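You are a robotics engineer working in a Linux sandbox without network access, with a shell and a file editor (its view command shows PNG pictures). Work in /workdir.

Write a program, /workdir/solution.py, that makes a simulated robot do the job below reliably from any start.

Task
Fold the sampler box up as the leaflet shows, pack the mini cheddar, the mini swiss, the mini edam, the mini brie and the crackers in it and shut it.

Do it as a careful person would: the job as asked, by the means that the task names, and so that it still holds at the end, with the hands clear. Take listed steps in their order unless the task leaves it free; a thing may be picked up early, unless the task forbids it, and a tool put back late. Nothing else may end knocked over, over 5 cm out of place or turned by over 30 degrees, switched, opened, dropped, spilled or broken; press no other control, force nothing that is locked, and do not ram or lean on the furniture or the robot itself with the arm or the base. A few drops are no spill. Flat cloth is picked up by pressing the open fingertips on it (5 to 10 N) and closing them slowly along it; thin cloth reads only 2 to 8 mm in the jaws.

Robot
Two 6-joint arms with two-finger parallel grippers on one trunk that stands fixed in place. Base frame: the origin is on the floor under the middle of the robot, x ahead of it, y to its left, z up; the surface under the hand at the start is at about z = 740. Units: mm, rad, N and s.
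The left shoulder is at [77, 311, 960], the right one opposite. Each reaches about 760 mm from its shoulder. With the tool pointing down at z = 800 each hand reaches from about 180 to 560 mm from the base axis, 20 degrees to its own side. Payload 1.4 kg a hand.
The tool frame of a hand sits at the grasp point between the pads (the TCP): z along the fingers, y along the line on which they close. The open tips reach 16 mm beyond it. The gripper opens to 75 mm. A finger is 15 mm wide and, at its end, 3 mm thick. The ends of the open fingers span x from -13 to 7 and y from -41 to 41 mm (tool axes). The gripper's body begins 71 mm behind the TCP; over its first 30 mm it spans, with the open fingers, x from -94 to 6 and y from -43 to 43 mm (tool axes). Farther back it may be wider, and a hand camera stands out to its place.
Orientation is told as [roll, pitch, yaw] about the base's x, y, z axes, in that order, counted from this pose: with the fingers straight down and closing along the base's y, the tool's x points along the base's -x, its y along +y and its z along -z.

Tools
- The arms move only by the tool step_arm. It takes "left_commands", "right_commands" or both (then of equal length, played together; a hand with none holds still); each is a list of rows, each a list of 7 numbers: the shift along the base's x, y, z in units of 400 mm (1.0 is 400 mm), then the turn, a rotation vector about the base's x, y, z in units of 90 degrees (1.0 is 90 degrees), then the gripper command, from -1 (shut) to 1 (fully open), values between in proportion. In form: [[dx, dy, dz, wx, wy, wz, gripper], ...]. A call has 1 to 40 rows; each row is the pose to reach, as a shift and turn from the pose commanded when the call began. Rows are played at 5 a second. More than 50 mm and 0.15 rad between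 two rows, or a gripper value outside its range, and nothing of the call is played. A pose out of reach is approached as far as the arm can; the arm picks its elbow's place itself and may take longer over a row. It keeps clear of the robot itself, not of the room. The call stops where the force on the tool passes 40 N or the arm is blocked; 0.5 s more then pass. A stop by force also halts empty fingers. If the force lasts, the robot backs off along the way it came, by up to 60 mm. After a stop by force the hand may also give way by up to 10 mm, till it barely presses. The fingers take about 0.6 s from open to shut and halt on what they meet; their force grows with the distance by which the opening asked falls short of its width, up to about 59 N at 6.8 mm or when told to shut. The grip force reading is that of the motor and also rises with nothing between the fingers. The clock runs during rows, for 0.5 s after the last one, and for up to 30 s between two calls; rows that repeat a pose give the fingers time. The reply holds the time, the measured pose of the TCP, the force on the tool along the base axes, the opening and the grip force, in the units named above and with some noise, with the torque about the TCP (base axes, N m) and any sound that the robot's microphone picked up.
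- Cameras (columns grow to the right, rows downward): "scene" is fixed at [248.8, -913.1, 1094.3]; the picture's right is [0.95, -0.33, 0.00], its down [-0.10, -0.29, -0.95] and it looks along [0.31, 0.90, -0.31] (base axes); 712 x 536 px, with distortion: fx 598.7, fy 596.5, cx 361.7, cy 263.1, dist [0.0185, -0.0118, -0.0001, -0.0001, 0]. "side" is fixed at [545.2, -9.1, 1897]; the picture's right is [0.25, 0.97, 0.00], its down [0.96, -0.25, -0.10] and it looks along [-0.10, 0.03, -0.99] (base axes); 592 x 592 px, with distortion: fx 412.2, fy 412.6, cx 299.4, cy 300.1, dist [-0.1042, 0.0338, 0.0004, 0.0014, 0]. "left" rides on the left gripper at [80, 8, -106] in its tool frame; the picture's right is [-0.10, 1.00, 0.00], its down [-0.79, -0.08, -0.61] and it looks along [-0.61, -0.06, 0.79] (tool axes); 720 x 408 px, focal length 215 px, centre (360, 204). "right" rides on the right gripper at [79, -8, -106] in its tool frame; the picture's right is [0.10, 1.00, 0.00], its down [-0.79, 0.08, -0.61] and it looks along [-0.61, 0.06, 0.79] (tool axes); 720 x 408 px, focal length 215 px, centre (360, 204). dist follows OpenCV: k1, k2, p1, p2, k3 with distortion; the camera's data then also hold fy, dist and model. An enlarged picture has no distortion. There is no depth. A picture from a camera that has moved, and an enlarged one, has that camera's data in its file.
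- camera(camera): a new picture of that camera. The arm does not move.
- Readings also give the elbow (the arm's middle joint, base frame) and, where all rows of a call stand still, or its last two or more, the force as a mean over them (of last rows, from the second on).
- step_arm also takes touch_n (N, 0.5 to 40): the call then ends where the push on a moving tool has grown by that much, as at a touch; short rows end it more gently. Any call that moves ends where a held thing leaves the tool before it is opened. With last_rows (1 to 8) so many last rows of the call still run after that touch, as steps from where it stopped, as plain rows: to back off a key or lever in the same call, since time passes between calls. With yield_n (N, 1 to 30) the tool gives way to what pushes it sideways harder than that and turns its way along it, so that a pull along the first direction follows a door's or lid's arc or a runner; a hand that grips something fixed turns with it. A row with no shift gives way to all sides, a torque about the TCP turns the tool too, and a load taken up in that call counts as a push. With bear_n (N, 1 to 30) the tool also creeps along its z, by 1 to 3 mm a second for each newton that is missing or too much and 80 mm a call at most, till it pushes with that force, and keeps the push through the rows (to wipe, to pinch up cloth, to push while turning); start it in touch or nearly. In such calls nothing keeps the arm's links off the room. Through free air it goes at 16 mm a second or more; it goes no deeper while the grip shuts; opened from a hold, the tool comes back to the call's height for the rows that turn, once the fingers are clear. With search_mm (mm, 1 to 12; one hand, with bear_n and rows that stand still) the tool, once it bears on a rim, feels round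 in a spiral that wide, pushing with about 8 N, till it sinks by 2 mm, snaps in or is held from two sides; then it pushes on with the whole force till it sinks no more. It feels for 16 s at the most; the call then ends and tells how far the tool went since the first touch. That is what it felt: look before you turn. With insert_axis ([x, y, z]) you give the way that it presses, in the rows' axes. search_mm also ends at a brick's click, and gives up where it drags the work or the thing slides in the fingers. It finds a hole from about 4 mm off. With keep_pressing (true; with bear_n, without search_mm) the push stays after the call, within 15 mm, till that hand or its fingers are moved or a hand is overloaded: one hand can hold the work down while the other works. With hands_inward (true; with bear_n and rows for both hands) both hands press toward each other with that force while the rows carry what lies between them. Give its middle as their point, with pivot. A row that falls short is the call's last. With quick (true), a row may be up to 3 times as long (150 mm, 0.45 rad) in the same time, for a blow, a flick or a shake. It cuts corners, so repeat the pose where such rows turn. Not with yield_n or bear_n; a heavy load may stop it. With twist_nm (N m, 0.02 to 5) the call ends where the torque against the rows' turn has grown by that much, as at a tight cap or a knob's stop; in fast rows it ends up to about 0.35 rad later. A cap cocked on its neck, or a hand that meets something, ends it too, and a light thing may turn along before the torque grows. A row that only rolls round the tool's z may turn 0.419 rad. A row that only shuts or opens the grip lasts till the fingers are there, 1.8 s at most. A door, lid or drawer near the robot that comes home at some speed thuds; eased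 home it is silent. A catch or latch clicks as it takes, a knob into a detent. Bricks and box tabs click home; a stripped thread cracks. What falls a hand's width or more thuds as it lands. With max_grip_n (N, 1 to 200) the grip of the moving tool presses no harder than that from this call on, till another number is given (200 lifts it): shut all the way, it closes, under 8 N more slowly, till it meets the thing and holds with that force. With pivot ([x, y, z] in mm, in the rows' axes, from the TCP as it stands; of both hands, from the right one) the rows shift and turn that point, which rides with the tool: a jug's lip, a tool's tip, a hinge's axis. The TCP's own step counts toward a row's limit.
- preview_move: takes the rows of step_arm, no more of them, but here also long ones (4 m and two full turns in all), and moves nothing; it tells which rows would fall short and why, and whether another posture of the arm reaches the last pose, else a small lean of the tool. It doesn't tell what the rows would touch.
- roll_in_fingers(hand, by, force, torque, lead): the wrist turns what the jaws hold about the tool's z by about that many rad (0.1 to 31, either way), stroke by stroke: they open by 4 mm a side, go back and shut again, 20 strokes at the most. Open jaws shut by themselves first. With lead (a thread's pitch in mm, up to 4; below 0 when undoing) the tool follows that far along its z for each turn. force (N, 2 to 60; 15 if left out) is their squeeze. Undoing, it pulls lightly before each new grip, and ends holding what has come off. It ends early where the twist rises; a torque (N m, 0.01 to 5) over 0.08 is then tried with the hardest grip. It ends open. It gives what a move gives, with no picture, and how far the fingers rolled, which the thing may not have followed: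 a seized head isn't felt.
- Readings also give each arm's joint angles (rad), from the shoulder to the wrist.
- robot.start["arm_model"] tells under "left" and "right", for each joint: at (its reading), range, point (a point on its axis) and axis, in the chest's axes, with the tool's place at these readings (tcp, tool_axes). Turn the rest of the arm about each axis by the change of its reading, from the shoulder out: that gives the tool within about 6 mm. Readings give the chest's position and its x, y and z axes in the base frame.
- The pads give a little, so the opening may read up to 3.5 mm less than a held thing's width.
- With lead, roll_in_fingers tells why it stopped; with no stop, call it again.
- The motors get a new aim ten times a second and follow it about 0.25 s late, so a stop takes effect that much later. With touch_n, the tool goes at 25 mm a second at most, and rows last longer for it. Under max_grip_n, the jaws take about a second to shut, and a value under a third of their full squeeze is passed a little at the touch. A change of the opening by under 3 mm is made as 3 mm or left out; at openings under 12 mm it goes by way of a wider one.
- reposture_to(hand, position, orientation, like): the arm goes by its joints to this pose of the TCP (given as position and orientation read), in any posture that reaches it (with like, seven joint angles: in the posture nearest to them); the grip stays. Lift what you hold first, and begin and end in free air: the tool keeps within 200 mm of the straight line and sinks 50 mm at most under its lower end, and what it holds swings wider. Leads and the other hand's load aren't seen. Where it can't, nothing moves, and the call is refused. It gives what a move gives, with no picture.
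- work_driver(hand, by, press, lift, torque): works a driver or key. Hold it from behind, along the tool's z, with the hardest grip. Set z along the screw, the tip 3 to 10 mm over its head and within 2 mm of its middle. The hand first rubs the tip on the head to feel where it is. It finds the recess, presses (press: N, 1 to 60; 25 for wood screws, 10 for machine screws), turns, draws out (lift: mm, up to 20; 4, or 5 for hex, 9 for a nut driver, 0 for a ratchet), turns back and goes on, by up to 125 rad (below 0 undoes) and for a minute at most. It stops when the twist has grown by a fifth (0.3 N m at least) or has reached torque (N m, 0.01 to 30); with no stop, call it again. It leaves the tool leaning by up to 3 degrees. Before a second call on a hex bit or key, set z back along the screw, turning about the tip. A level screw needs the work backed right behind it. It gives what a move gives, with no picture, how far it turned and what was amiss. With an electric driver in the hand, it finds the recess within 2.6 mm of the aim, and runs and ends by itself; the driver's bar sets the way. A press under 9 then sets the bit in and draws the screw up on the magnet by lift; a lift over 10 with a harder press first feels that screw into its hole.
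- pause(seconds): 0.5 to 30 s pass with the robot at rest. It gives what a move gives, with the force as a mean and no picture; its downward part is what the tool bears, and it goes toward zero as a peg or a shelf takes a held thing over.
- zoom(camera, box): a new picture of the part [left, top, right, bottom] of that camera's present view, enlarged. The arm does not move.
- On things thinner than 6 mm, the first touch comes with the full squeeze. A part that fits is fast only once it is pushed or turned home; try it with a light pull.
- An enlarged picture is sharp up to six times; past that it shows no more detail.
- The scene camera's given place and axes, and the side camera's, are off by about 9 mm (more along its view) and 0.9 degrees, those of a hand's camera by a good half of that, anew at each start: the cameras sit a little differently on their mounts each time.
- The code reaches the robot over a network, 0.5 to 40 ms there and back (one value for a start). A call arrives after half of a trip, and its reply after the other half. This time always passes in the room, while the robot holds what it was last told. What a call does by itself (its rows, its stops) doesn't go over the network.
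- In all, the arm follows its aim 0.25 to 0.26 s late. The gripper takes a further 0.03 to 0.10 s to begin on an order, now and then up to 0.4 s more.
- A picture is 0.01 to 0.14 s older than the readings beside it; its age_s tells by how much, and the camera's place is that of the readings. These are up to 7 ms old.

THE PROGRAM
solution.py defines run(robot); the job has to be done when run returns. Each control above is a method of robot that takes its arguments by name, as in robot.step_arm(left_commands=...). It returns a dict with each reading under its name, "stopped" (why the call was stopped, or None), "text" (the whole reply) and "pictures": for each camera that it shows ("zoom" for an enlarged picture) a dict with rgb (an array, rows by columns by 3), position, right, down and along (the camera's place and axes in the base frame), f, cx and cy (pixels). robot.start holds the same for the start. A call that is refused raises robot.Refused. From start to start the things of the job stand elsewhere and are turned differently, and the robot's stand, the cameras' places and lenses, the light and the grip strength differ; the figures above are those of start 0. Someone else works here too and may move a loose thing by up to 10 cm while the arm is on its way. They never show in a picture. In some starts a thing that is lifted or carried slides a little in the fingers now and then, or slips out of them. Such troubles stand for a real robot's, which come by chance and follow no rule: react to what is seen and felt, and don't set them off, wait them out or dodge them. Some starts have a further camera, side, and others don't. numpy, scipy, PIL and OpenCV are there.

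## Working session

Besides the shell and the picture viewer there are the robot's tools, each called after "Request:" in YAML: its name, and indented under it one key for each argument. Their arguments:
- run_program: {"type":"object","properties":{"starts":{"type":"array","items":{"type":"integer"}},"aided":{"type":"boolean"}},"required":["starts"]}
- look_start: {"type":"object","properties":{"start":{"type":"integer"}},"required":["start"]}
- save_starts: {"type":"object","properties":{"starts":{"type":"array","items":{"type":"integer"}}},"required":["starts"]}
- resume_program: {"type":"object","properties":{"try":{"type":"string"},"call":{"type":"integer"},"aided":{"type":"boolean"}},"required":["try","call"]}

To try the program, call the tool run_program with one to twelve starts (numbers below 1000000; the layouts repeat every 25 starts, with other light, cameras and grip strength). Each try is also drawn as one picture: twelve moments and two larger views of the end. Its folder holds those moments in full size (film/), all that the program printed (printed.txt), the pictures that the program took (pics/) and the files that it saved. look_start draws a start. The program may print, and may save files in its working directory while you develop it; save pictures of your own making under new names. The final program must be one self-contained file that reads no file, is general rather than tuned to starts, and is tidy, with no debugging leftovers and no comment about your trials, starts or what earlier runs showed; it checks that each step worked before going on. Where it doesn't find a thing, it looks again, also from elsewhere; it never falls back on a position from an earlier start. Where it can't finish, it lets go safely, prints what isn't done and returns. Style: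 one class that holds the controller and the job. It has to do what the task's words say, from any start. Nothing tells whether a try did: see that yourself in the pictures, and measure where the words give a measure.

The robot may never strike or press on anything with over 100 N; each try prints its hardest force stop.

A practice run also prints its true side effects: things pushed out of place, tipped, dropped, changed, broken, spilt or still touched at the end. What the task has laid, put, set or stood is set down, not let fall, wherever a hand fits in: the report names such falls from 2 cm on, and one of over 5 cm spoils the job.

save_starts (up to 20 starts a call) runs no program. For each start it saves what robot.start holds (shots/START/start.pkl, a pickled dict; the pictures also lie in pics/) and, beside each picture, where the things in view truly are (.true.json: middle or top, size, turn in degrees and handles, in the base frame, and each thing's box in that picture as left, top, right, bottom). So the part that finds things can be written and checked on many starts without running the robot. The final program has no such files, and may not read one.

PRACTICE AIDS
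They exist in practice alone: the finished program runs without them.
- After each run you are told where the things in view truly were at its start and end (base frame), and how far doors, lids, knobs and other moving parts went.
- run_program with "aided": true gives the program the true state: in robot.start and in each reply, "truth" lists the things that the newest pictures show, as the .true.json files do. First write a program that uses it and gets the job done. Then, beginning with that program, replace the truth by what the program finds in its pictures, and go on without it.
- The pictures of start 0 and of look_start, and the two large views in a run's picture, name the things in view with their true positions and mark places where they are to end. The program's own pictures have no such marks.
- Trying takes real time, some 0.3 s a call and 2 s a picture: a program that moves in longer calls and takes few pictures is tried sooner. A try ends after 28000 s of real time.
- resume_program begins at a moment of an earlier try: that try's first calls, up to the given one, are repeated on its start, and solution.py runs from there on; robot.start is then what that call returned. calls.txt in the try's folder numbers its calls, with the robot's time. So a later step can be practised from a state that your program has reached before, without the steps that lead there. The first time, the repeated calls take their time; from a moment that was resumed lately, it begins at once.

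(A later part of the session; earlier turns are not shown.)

```bash
cd /workdir; ls; wc -l src/*.py
```

```text
dev
pics
runs
shots
solution.py
src
src_093
src_095
src_098
start0
   453 src/geometry.py
   489 src/job.py
   195 src/planner.py
   213 src/rig.py
   199 src/sight.py
   434 src/strokes.py
   493 src/vision.py
  2476 total
```

```bash
cd /workdir; cat src/job.py
```

```text
from sight import *

ENOUGH = 0.85
EARS_SPLAYED = -28.0
GENTLE = 4.0


class Job(Sight):
    # ---- carrying strokes out

    def arrive(self, stroke, name=None):
        """Bring the hand over the work, and see that the work is still where it was."""
        self.working = stroke.hand
        self.travel(stroke.hand, stroke.q[0], stroke.keys[0].gap, 2)
        self.confirm(stroke.hand, stroke.keys[2].tip, name)

    def approach(self, stroke):
        """From over the work to the stroke's second key, just clear of it."""
        h, near = stroke.hand, stroke.keys[1]
        self.follow({h: [near]}, 1, 3)
        self.settle(h, near)
        if norm(self.miss(h, near)) > 14:
            raise Setback("the hand is held off its way")

    def begin(self, stroke, pin=None):
        self.arrive(pin or stroke)
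        if pin:
            self.approach(pin)
            self.follow({pin.hand: pin.keys[2:3]})
            self.follow({pin.hand: pin.keys[3:]})
            self.arrive(stroke)
        self.approach(stroke)
        return stroke.hand, stroke.keys

    def finish(self, stroke, pin=None, **angles):
        self.angles.update(angles)
        self.stand_by(stroke.hand)
        if pin:
            self.withdraw(pin.hand, 65 * UP)
            self.stand_by(pin.hand)

    def lift(self, name, stroke):
        h, keys = self.begin(stroke)
        self.follow({h: keys[2:3]})
        for attempt in range(4):
            nip = keys[16:29] if attempt else keys[3:16]
            self.follow({h: nip[:1]}, 1)
            self.follow({h: nip[1:2]}, 4, max_grip_n=15)
            self.follow({h: nip[2:-2]})
            held = self.gap(h) > FLAT_FOLDS[name.strip("+-")][0] - 10
            self.follow({h: nip[-2:]}, 1)
            if attempt and held:
                break
        self.follow({h: keys[-1:]})
        self.finish(stroke, **{name: rest_angle(LIFT_TOP)})

    def fold(self, name, top, stroke, pin):
        h, keys = self.begin(stroke, pin)
        self.follow({h: keys[2:7]})
        self.follow({h: keys[7:-7]}, every=2, patience=2, max_grip_n=15)
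        self.follow({h: keys[-7:-4]}, every=2, most=10, patience=2)
        self.settle(h, keys[-5], 2.5, 2, False, 10)
        self.trim[h] = self.trim[h] / 3
        self.follow({h: keys[-4:]}, every=2)
        self.finish(stroke, pin, **{**dict.fromkeys(subtree(name), EARS_SPLAYED), name: rest_angle(top)})

    def fold_ear(self, name, top, stroke, pin):
        h, keys = self.begin(stroke, pin)
        self.follow({h: keys[2:-4]}, every=2, patience=1, most=4)
        self.follow({h: keys[-4:-3]}, 3, max_grip_n=7)
        self.follow({h: keys[-3:]})
        self.finish(stroke, pin, **{name: rest_angle(top)})

    def raise_front(self, stroke, pin):
        h, keys = self.begin(stroke, pin)
        self.follow({h: keys[2:6]})
        self.follow({h: keys[6:]}, every=3)
        self.finish(stroke, pin, front=33, top=3, inner=27)

    def crease_top(self, stroke):
        h, keys = self.begin(stroke)
        self.follow({h: keys[2:3]}, 1, 3)
        self.settle(h, keys[2])
        self.follow({h: keys[3:4]}, 4, max_grip_n=45)
        self.follow({h: keys[4:-2]}, 0, 3, most=5)
        self.follow({h: keys[-2:-1]}, 2)
        self.follow({h: keys[-1:]})
        self.finish(stroke, front=30, top=rest_angle(CREASED), inner=12)

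    def roll(self, stroke, pin):
        h, keys = self.begin(stroke, pin)
        self.follow({h: keys[2:-5]}, every=2, most=5, patience=1, max_grip_n=55)
        self.trim[h] = np.zeros(6)
        self.follow({h: keys[-5:-4]}, 3)
        self.follow({h: keys[-5:-4]}, 3, max_grip_n=15)
        self.follow({h: keys[-4:-3]}, 2)
        self.follow({h: keys[-3:-2]}, 1)
        self.follow({h: keys[-2:]})
        self.finish(stroke, pin, front=90, top=78, inner=102)

    def seat_tabs(self, stroke):
        h, keys = self.begin(stroke)
        self.follow({h: keys[2:3]}, 1, 4)
        self.follow({h: keys[3:4]}, 5, max_grip_n=11)
        self.follow({h: keys[4:5]}, 3)
        self.follow({h: keys[5:6]}, 1)
        self.follow({h: keys[6:7]}, 2)
        self.follow({h: keys[7:]})
        self.finish(stroke)

    def press_tabs(self, stroke):
        h, keys = self.begin(stroke)
        for k in keys[2:-2]:
            self.follow({h: [k]}, 2)
            if norm(self.miss(h, k)) > 8:
                raise Setback("the fingers are off the wall's top")
            if self.clicked:
                break
        self.follow({h: keys[-2:]})
        self.finish(stroke)

    def prop(self, stroke, pin):
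        h, keys = self.begin(stroke, pin)
        self.follow({h: keys[2:3]}, 1, 4)
        self.follow({h: keys[3:4]}, 4, max_grip_n=6)
        self.follow({h: keys[4:-2]}, every=4)
        self.follow({h: keys[-2:-1]}, 2)
        self.follow({h: keys[-1:]})
        self.finish(stroke, pin, back=15, lid=-3)

    def swing(self, stroke, pin):
        h, keys = self.begin(stroke, pin)
        self.follow({h: keys[2:]}, every=4)
        self.finish(stroke, pin, back=32, lid=0)

    def brace(self, stroke, last=-2):
        self.approach(stroke)
        self.follow({stroke.hand: stroke.keys[2:last]}, 1, 3)

    def shut(self, closer, front_brace, tuck, back_brace):
        rear, h, bent = closer.hand, tuck.hand, "tilt" in closer.pick
        self.arrive(front_brace)
        self.brace(front_brace)
        self.arrive(closer)
        self.approach(closer)
        self.follow({rear: closer.keys[2:-2 if bent else None]}, 0, 4, patience=1)
        self.angles.update(back=90, lid=closer.keys[-1].angles["lid"])
        self.follow({h: front_brace.keys[-2:]})
        self.travel(h, tuck.q[0], tuck.keys[0].gap, 2)
        self.brace(tuck, 3)
        if not bent:
            self.withdraw(rear, -45 * closer.keys[-1].R[:, 2])
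            self.travel(rear, back_brace.q[0], 0.0, 2)
            self.brace(back_brace)
        *_, braced, away, over = (closer if bent else back_brace).keys
        for attempt in range(3):
            keys = [raised(k, -1.5 * attempt, 3 * attempt * self.outward("back"), k.step) for k in tuck.keys]
            for k in keys[3:9]:
                self.follow({h: [k], rear: [changed(braced, push=braced.push - k.push * [1, 1, 0, 0, 0, 0])]}, 1, 3, most=4)
            self.trim[h] = self.trim[h] / 3
            for k in keys[9:-2]:
                self.follow({h: [k], rear: [braced]}, 1)
            if self.miss(h, tuck.keys[-3])[2] < 4:
                break
        self.follow({h: tuck.keys[-2:]})
        self.follow({rear: [away, over]})
        self.angles.update(lid=90, flap=90)
        self.stand_by()

    def shift(self, goal, stroke):
        h, keys = self.begin(stroke)
        self.follow({h: keys[2:3]}, 1, 4)
        self.follow({h: keys[3:4]}, 4, max_grip_n=25)
        self.follow({h: keys[4:-2]}, 0, 3)
        self.settle(h, keys[-3], 1.5, 2)
        self.place = goal
        self.follow({h: keys[-2:-1]}, 2)
        self.follow({h: keys[-1:]})
        self.finish(stroke)

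    def fetch(self, name, stroke):
        self.arrive(stroke, name)
        self.approach(stroke)
        self.follow({stroke.hand: stroke.keys[2:]})
        self.items[name] = changed(self.items[name], place=stroke.pick["goal"])
        self.finish(stroke)

    def grasp(self, h, item, down):
        """The jaws close a little more each time, till they squeeze gently; a limit on their force would be passed at the touch."""
        for opening in item.width - 0.7 * np.arange(9):
            self.follow({h: [changed(down, opening=opening + wider) for wider in (4, 4, 4, 0)]}, 3, max_grip_n=200)
            if self.reply[h + "_finger_force"] > GENTLE:
                p, R = self.pose(h)
                return SimpleNamespace(name=item.name, corners=(item_corners(item, item.place) - p) @ R, opening=opening)
        self.follow({h: [down]}, 3)
        raise Setback(f"the {item.name} was missed")

    def carry(self, name, pick, put):
        h, (over, near, down) = pick.hand, pick.keys
        self.arrive(pick, name)
        self.approach(pick)
        self.follow({h: [down]}, 1, 4)
        self.carrying = self.grasp(h, self.items[name], down)
        try:
            self.follow({h: [changed(over if self.is_inside(self.items[name].place) else near, opening=self.carrying.opening)]})
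            self.set_down(name, put)
        except Setback as setback:
            if self.carrying and "left the tool" not in str(setback):
                self.set_down(name, pick)
            raise
        finally:
            self.carrying = None
        self.finish(put)

    def set_down(self, name, stroke):
        h, (over, near, down) = stroke.hand, (changed(k, opening=self.carrying.opening) for k in stroke.keys)
        self.travel(h, stroke.q[0 if self.is_inside(stroke.pick["place"]) else 1], near.opening, 2)
        self.follow({h: [near]}, 1, 3)
        self.settle(h, near)
        self.follow({h: [down]}, 1, 4)
        self.carrying, opening = None, self.gap(h) + 9
        self.note(name, stroke.pick["place"])
        self.follow({h: [changed(down, opening=opening)]}, 3)
        self.follow({h: [changed(k, opening=opening) for k in (near, over)]})

    def retreat(self):
        """Let go, back out along the fingers and stand by."""
        for h in (self.working, OTHER[self.working]) * 2:
            p, R = self.pose(h)
            with suppress(Setback):
                if p[2] < TABLE + 150:
                    gripping = self.reply[h + "_finger_force"] > 2 and self.gap(h) > 1
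                    self.withdraw(h, -35 * R[:, 2], 35 * UP, gap=min(self.gap(h) + 20 * gripping, 75))
            with suppress(Setback):
                self.stand_by(h)
        for h in HANDS:
            if not self.is_parked(h, 0.3):
                with suppress(Setback):
                    self.escape(h)

    # ---- deciding what to do

    def attempt(self, label, plan, action, *arguments, most=10):
        """Carry a plan out, unless it has none or has failed too often."""
        if self.tries(label) >= most:
            raise Stuck(label)
        self.tried.setdefault(label, []).append(plan.strokes)
        if not plan.strokes:
            raise Setback(f"no way to {label}")
        action(*arguments, *plan.strokes)

    def tries(self, label):
        return len(self.tried.get(label, ()))

    def afresh(self, label):
        """The present knowledge, to plan other strokes with than those that were tried for a step."""
        return self.supposing(shunned=[stroke for strokes in self.tried.get(label, ()) for stroke in strokes])

    def panel_step(self, name, top, home):
        if self.angles[name] > 14:
            return step("fold the " + name, home, lambda job: job.plan_fold(name, top), partial(self.fold, name, top))

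        def plan(job):
            lift, then = job.plan_lift(name), job.supposing(angles={**job.angles, name: 22}).plan_fold(name, top)
            return changed(min(lift, then, key=lambda p: p.score), strokes=lift.strokes)

        return step("lift the " + name, home, plan, partial(self.lift, name))

    def folding_steps(self):
        """The steps that the leaflet allows next; none once the box is folded up."""
        a = self.angles

        def x_for(side):
            return 432 if self.outward(side)[0] < 0 else 400

        sides = [side for side in SIDES if a[side] < 77 and all(a[ear] < 30 for ear in subtree(side)[1:])]
        if sides:
            return [self.panel_step(side, 152, (x_for(side), 30)) for side in sides]
        ears = [ear for ear in EARS if a[ear] < (72 if "front" in ear else 80) and a["back"] < 8]
        if ears:
            return [step("fold the " + ear, (x_for(PANELS[ear].parent), 20), lambda job, ear=ear: job.plan_ear(ear, 175),
                         partial(self.fold_ear, ear, 175)) for ear in ears]
        if not self.latched:
            if sum(a[name] for name in ROLLED) < 14:
                return [step("lift the inner wall", (432, 110), lambda job: job.plan_lift("inner"), partial(self.lift, "inner"))]
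            if a["front"] < 18 and a["top"] < 25:
                return [step("raise the front wall", (425, 110), lambda job: job.plan_front(job.raise_options), self.raise_front)]
            if a["top"] < 35:
                return [step("crease the wall's top", (425, 110), lambda job: job.plan_alone(job.crease_options), self.crease_top)]
            return [step("roll the front wall", (425, 110), lambda job: job.plan_front(job.roll_options), self.roll)]
        if not self.clicked and self.tries("press the tabs home") > self.tries("seat the tabs") < 3:
            return [step("seat the tabs", (425, 110), lambda job: job.plan_alone(job.seat_options), self.seat_tabs)]
        if not self.clicked and self.tries("press the tabs home") < 4:
            return [step("press the tabs home", (425, 110), lambda job: job.plan_alone(job.press_options), self.press_tabs)]
        if a["back"] < 8:
            wings = [wing for wing in WINGS if a[wing] < 84]
            if wings:
                return [self.panel_step(wing, 172, (425, 110)) for wing in wings]
            if a["flap"] < 48:
                return [self.panel_step("flap", 106, (425, 110))]
            return [step("raise the lid", (425, 110), lambda job: job.plan_prop(), self.prop)]
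        if a["back"] < 24:
            return [step("fold the back wall", (425, 110), lambda job: job.plan_swing(), self.swing)]
        return []

    def home_place(self, home, dx=0.0, dy=0.0, dyaw=0.0):
        """The box square to the robot, with its lid to the side where it is now."""
        side = np.sign(self.outward("front")[1])
        return np.array([home[0] + dx, side * (home[1] + dy), self.place[2] + wrapped(np.pi * (side > 0) + rad(dyaw) - self.place[2])])

    def room_at(self, place, points):
        """Free room between points and the box at a place."""
        return np.min([block_room(panel_block(name, frame), points) for name, frame in panel_frames(place, self.angles).items()], 0)

    def fit_places(self, home):
        """Places near home where the box lies on the table and clear of the leaflet, the nearest first."""
        offsets = sorted(product((0, 14, -14, 28, -28, -42), (0, 40, -40), (0, 10, -10)), key=lambda d: norm(np.divide(d, (14, 35, 5))))
        for place in (self.home_place(home, *offset) for offset in offsets):
            corners = self.supposing(place=place).box_corners(12)
            if place[0] > self.table[0][0] + 85 and all(block_room(block, corners).min() > 0 for block in self.furniture):
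                yield place

    def is_near(self, place):
        return (np.abs(place - self.place) < (16, 40, rad(7))).all()

    def advance(self, steps):
        """Do one of the steps, or first make room for it or bring the box to where it can be done."""
        steps = [changed(s, plan=lambda job, s=s: s.plan(job.afresh(s.label))) for s in steps]
        plan, chosen = max(((s.plan(self), s) for s in steps), key=lambda pair: pair[0].score)
        if plan.margin < ENOUGH or not self.is_near(self.home_place(chosen.home)):
            bare = self.supposing(items={})
            free, chosen = max(((s.plan(bare), s) for s in steps), key=lambda pair: pair[0].score)
            if self.standing_walls() and self.tries("make way to " + chosen.label) < 3:
                best, goal = plan_of(), None
                for place in islice(self.fit_places(chosen.home), 20):
                    there = min(chosen.plan(bare.supposing(place=place)), bare.plan_shift(np.linspace(self.place, place, 4)),
                                key=lambda p: p.score)
                    if there.score > best.score:
                        best, goal = there, place
                    if there.margin >= ENOUGH and there.score > 1.5:
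                        break
                if best.score > free.score + 0.8 or goal is not None and not self.is_near(goal):
                    return self.bring_box(goal, "make way to " + chosen.label)
            plan = chosen.plan(self)
            if self.unpacked() and plan.margin < min(ENOUGH, free.margin - 0.15):
                tips = np.array([k.tip for stroke in free.strokes for k in stroke.keys])
                return self.set_aside(min(self.unpacked(), key=lambda name: norm(tips - frame_at(self.items[name].place)[1]).min()))
        self.attempt(chosen.label, plan, chosen.action)

    def bring_box(self, goal, label):
        places = np.linspace(self.place, goal, 4)
        for name in self.unpacked():
            centre = frame_at(self.items[name].place)[1][None] + UP * ITEM_HEIGHT / 2
            if not self.is_inside(self.items[name].place) and min(self.room_at(place, centre)[0] for place in places[1:]) < 42:
                return self.set_aside(name)
        self.attempt(label, self.afresh(label).plan_shift(places), self.shift, goal)

    def unpacked(self):
        return [name for name in ITEMS if name in self.items and name not in self.packed]

    def room_for(self, name, points):
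        """Free room round points of the table for an item; none near the table's edges."""
        points = points + UP * ITEM_HEIGHT / 2
        inside = (points[..., :2] > self.table[0] + 50).all(-1) & (points[..., :2] < self.table[1] - 50).all(-1)
        return inside * np.min([self.room_at(self.place, points), *(block_room(block, points) for block in self.obstacles(name))], 0)

    def spare_places(self, name):
        """Clear places within reach; crosswise to the arm is best, as an item can then be taken either way round."""
        places = {}
        for h in HANDS:
            foot = self.arms[h].points[0]
            rings = [(radius, rad(bearing) * np.sign(foot[1])) for radius in (300, 370, 440, 500, 560) for bearing in range(-38, 75, 7)]
            points = np.array([foot * LEVEL + TABLE * UP + radius * turn(UP * heading)[:, 0] for radius, heading in rings])
            for point, (_, heading), room in zip(points, rings, self.room_for(name, points)):
                cost = 0.002 * norm(point[:2] - self.items[name].place[:2]) + 0.08 * max(65 - room, 0)
                for yaw in (0, 60, 90, 120, 180, -60, -90, -120) if room > 45 else ():
                    places[point[0], point[1], heading + rad(yaw)] = cost + 0.008 * abs(abs(yaw) - 90)
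        return places

    def set_aside(self, name):
        """Put an item beyond the ends of the blank, or as nearly so as there is room."""
        side = np.sign(self.outward("front")[1])

        def short(place):
            return max(min(side * place[1] + 430, 400 - side * place[1]), 0)

        least = np.clip(short(self.items[name].place) - 20, 0, 60)
        self.relocate(name, {place: cost + 0.05 * short(place) for place, cost in self.spare_places(name).items() if short(place) <= least})

    def relocate(self, name, places):
        plan = self.afresh("move the " + name).plan_move(name, places)
        if plan.margin > 0.6:
            return self.attempt("move the " + name, plan, self.carry, name)
        self.attempt("fetch the " + name, self.afresh("fetch the " + name).plan_fetch(name), self.fetch, name)

    def plan_fetch(self, name):
        """The best slide toward an arm, along a clear way, to where the item can be grasped."""
        start, strokes = frame_at(self.items[name].place)[1], []
        for h in HANDS:
            foot, goals = self.arms[h].points[0], {}
            for way, bearing in product((50, 90, 130, 180, 230), range(-75, 76, 15)):
                path = start + np.linspace(0.3, 1, 6)[:, None] * way * (turn(UP * rad(bearing)) @ unit((foot - start) * LEVEL))
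                if self.room_for(name, path).min() > 40:
                    reach = norm((foot - path[-1]) * LEVEL)
                    goals[(*path[-1, :2], self.items[name].place[2])] = 0.012 * max(reach - 500, 0) + 0.003 * way + 0.008 * abs(bearing)
            good = self.graspable(h, name, goals)
            strokes += self.fetch_options(h, name, {goal: cost + 2 * (goal not in good) for goal, cost in goals.items()})
        return best_alone(strokes)

    def fits_in(self, name, place):
        """Whether an item at a place in the box is clear of the others, and of the walls where the lid's wings and flap come down."""
        corners = item_corners(self.items[name], place)
        rim = np.linspace(corners, np.roll(corners, 2, 0), 6).reshape(-1, 3)
        spots = seen_from(self.place, rim)[:, :2]
        return (np.abs(spots - [0, 1.5]) < (84, 81)).all() and all(block_room(block, rim).min() > 0 for block in self.obstacles(name, -2))

    def slots(self, name):
        """Free places for an item in the box: best the cheddar's in the middle, with the wedges pointing to it, else any."""
        near = -np.sign(cos(np.degrees(self.place[2])))
        best = {"cheddar": [(-11 * near, 0, 0)], "crackers": [(41 * near, y, 0) for y in (48, -48)]}.get(
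            name, [(41 * sx, y, 90 - 90 * sx) for sx in (1, -1) for y in (48, -48)])
        for spots in (best, product(*[(-55, -41, -20, 0, 20, 41, 55)] * 2, (0, 90, 180, 270))):
            places = {tuple(placed_on(self.place, vec(x, y + 1.5, rad(yaw + extra)))) for x, y, yaw in spots for extra in self.items[name].turns}
            free = {place: 0.0 for place in places if self.fits_in(name, place)}
            if free:
                break
        return free

    def straighten(self, name):
        """An item that has fallen into the box where no hand can take it is slid clear of the walls."""
        place, label = self.items[name].place, "slide the " + name
        goals = {tuple(place + way * turn(UP * rad(bearing))[:, 0]): 0.02 * way for way in (10, 20, 32) for bearing in range(0, 360, 30)}
        goals = {goal: cost for goal, cost in goals.items() if self.fits_in(name, goal)}
        plan = self.afresh(label).plan_alone(lambda h: self.fetch_options(h, name, goals))
        if self.fits_in(name, place) or self.tries(label) >= 3 or not plan.strokes:
            return self.note(name, place)
        self.attempt(label, plan, self.fetch, name)

    def pack(self, name):
        """Lay an item in the box, or first to where a hand can take it the way that a free slot needs."""
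        goal, label = next(self.fit_places((400, 20)), self.place), "pack the " + name
        if not self.is_near(goal) and self.tries("make way to pack") < 3:
            return self.bring_box(goal, "make way to pack")
        slots, inside = self.slots(name), self.is_inside(self.items[name].place)
        plan = self.afresh(label).plan_move(name, slots)
        if inside and (plan.margin < ENOUGH or self.tries(label) >= 6):
            return self.straighten(name)
        if plan.margin > 0.6:
            return self.attempt(label, plan, self.carry, name, most=12)
        places, good = self.spare_places(name), set()
        for h in HANDS:
            grips = {tuple(o.pick["grip"]): 0 for o in self.grasp_options(h, name, slots) if o.margin > 0.8}
            good |= self.graspable(h, name, places, grips)
        self.relocate(name, {place: places[place] for place in good})

    def work(self):
        """Do the next thing that the job needs; False once there is none."""
        self.observe()
        if self.is_shut():
            return False
        steps = self.folding_steps()
        if steps:
            self.advance(steps)
        elif self.unpacked():
            self.pack(max(self.unpacked(), key=lambda name: self.is_inside(self.items[name].place)))
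        elif len(self.items) < len(ITEMS) and self.tries("find the goods") < 2:
            self.attempt("find the goods", plan_of(), None)
        else:
            self.advance([step("shut the lid", (405, 20), lambda job: job.plan_shut(), self.shut)])
        return True

    def run(self):
        try:
            self.survey()
            self.loop()
        except (Setback, Stuck) as reason:
            print("Not done:", reason)
        missing = [name for name in ITEMS if name not in self.packed]
        if missing:
            print("Not seen in the box:", ", ".join(missing))

    def loop(self):
        for _ in range(150):
            try:
                if not self.work():
                    return
            except Setback:
                self.retreat()
        raise Stuck("too many setbacks")
```

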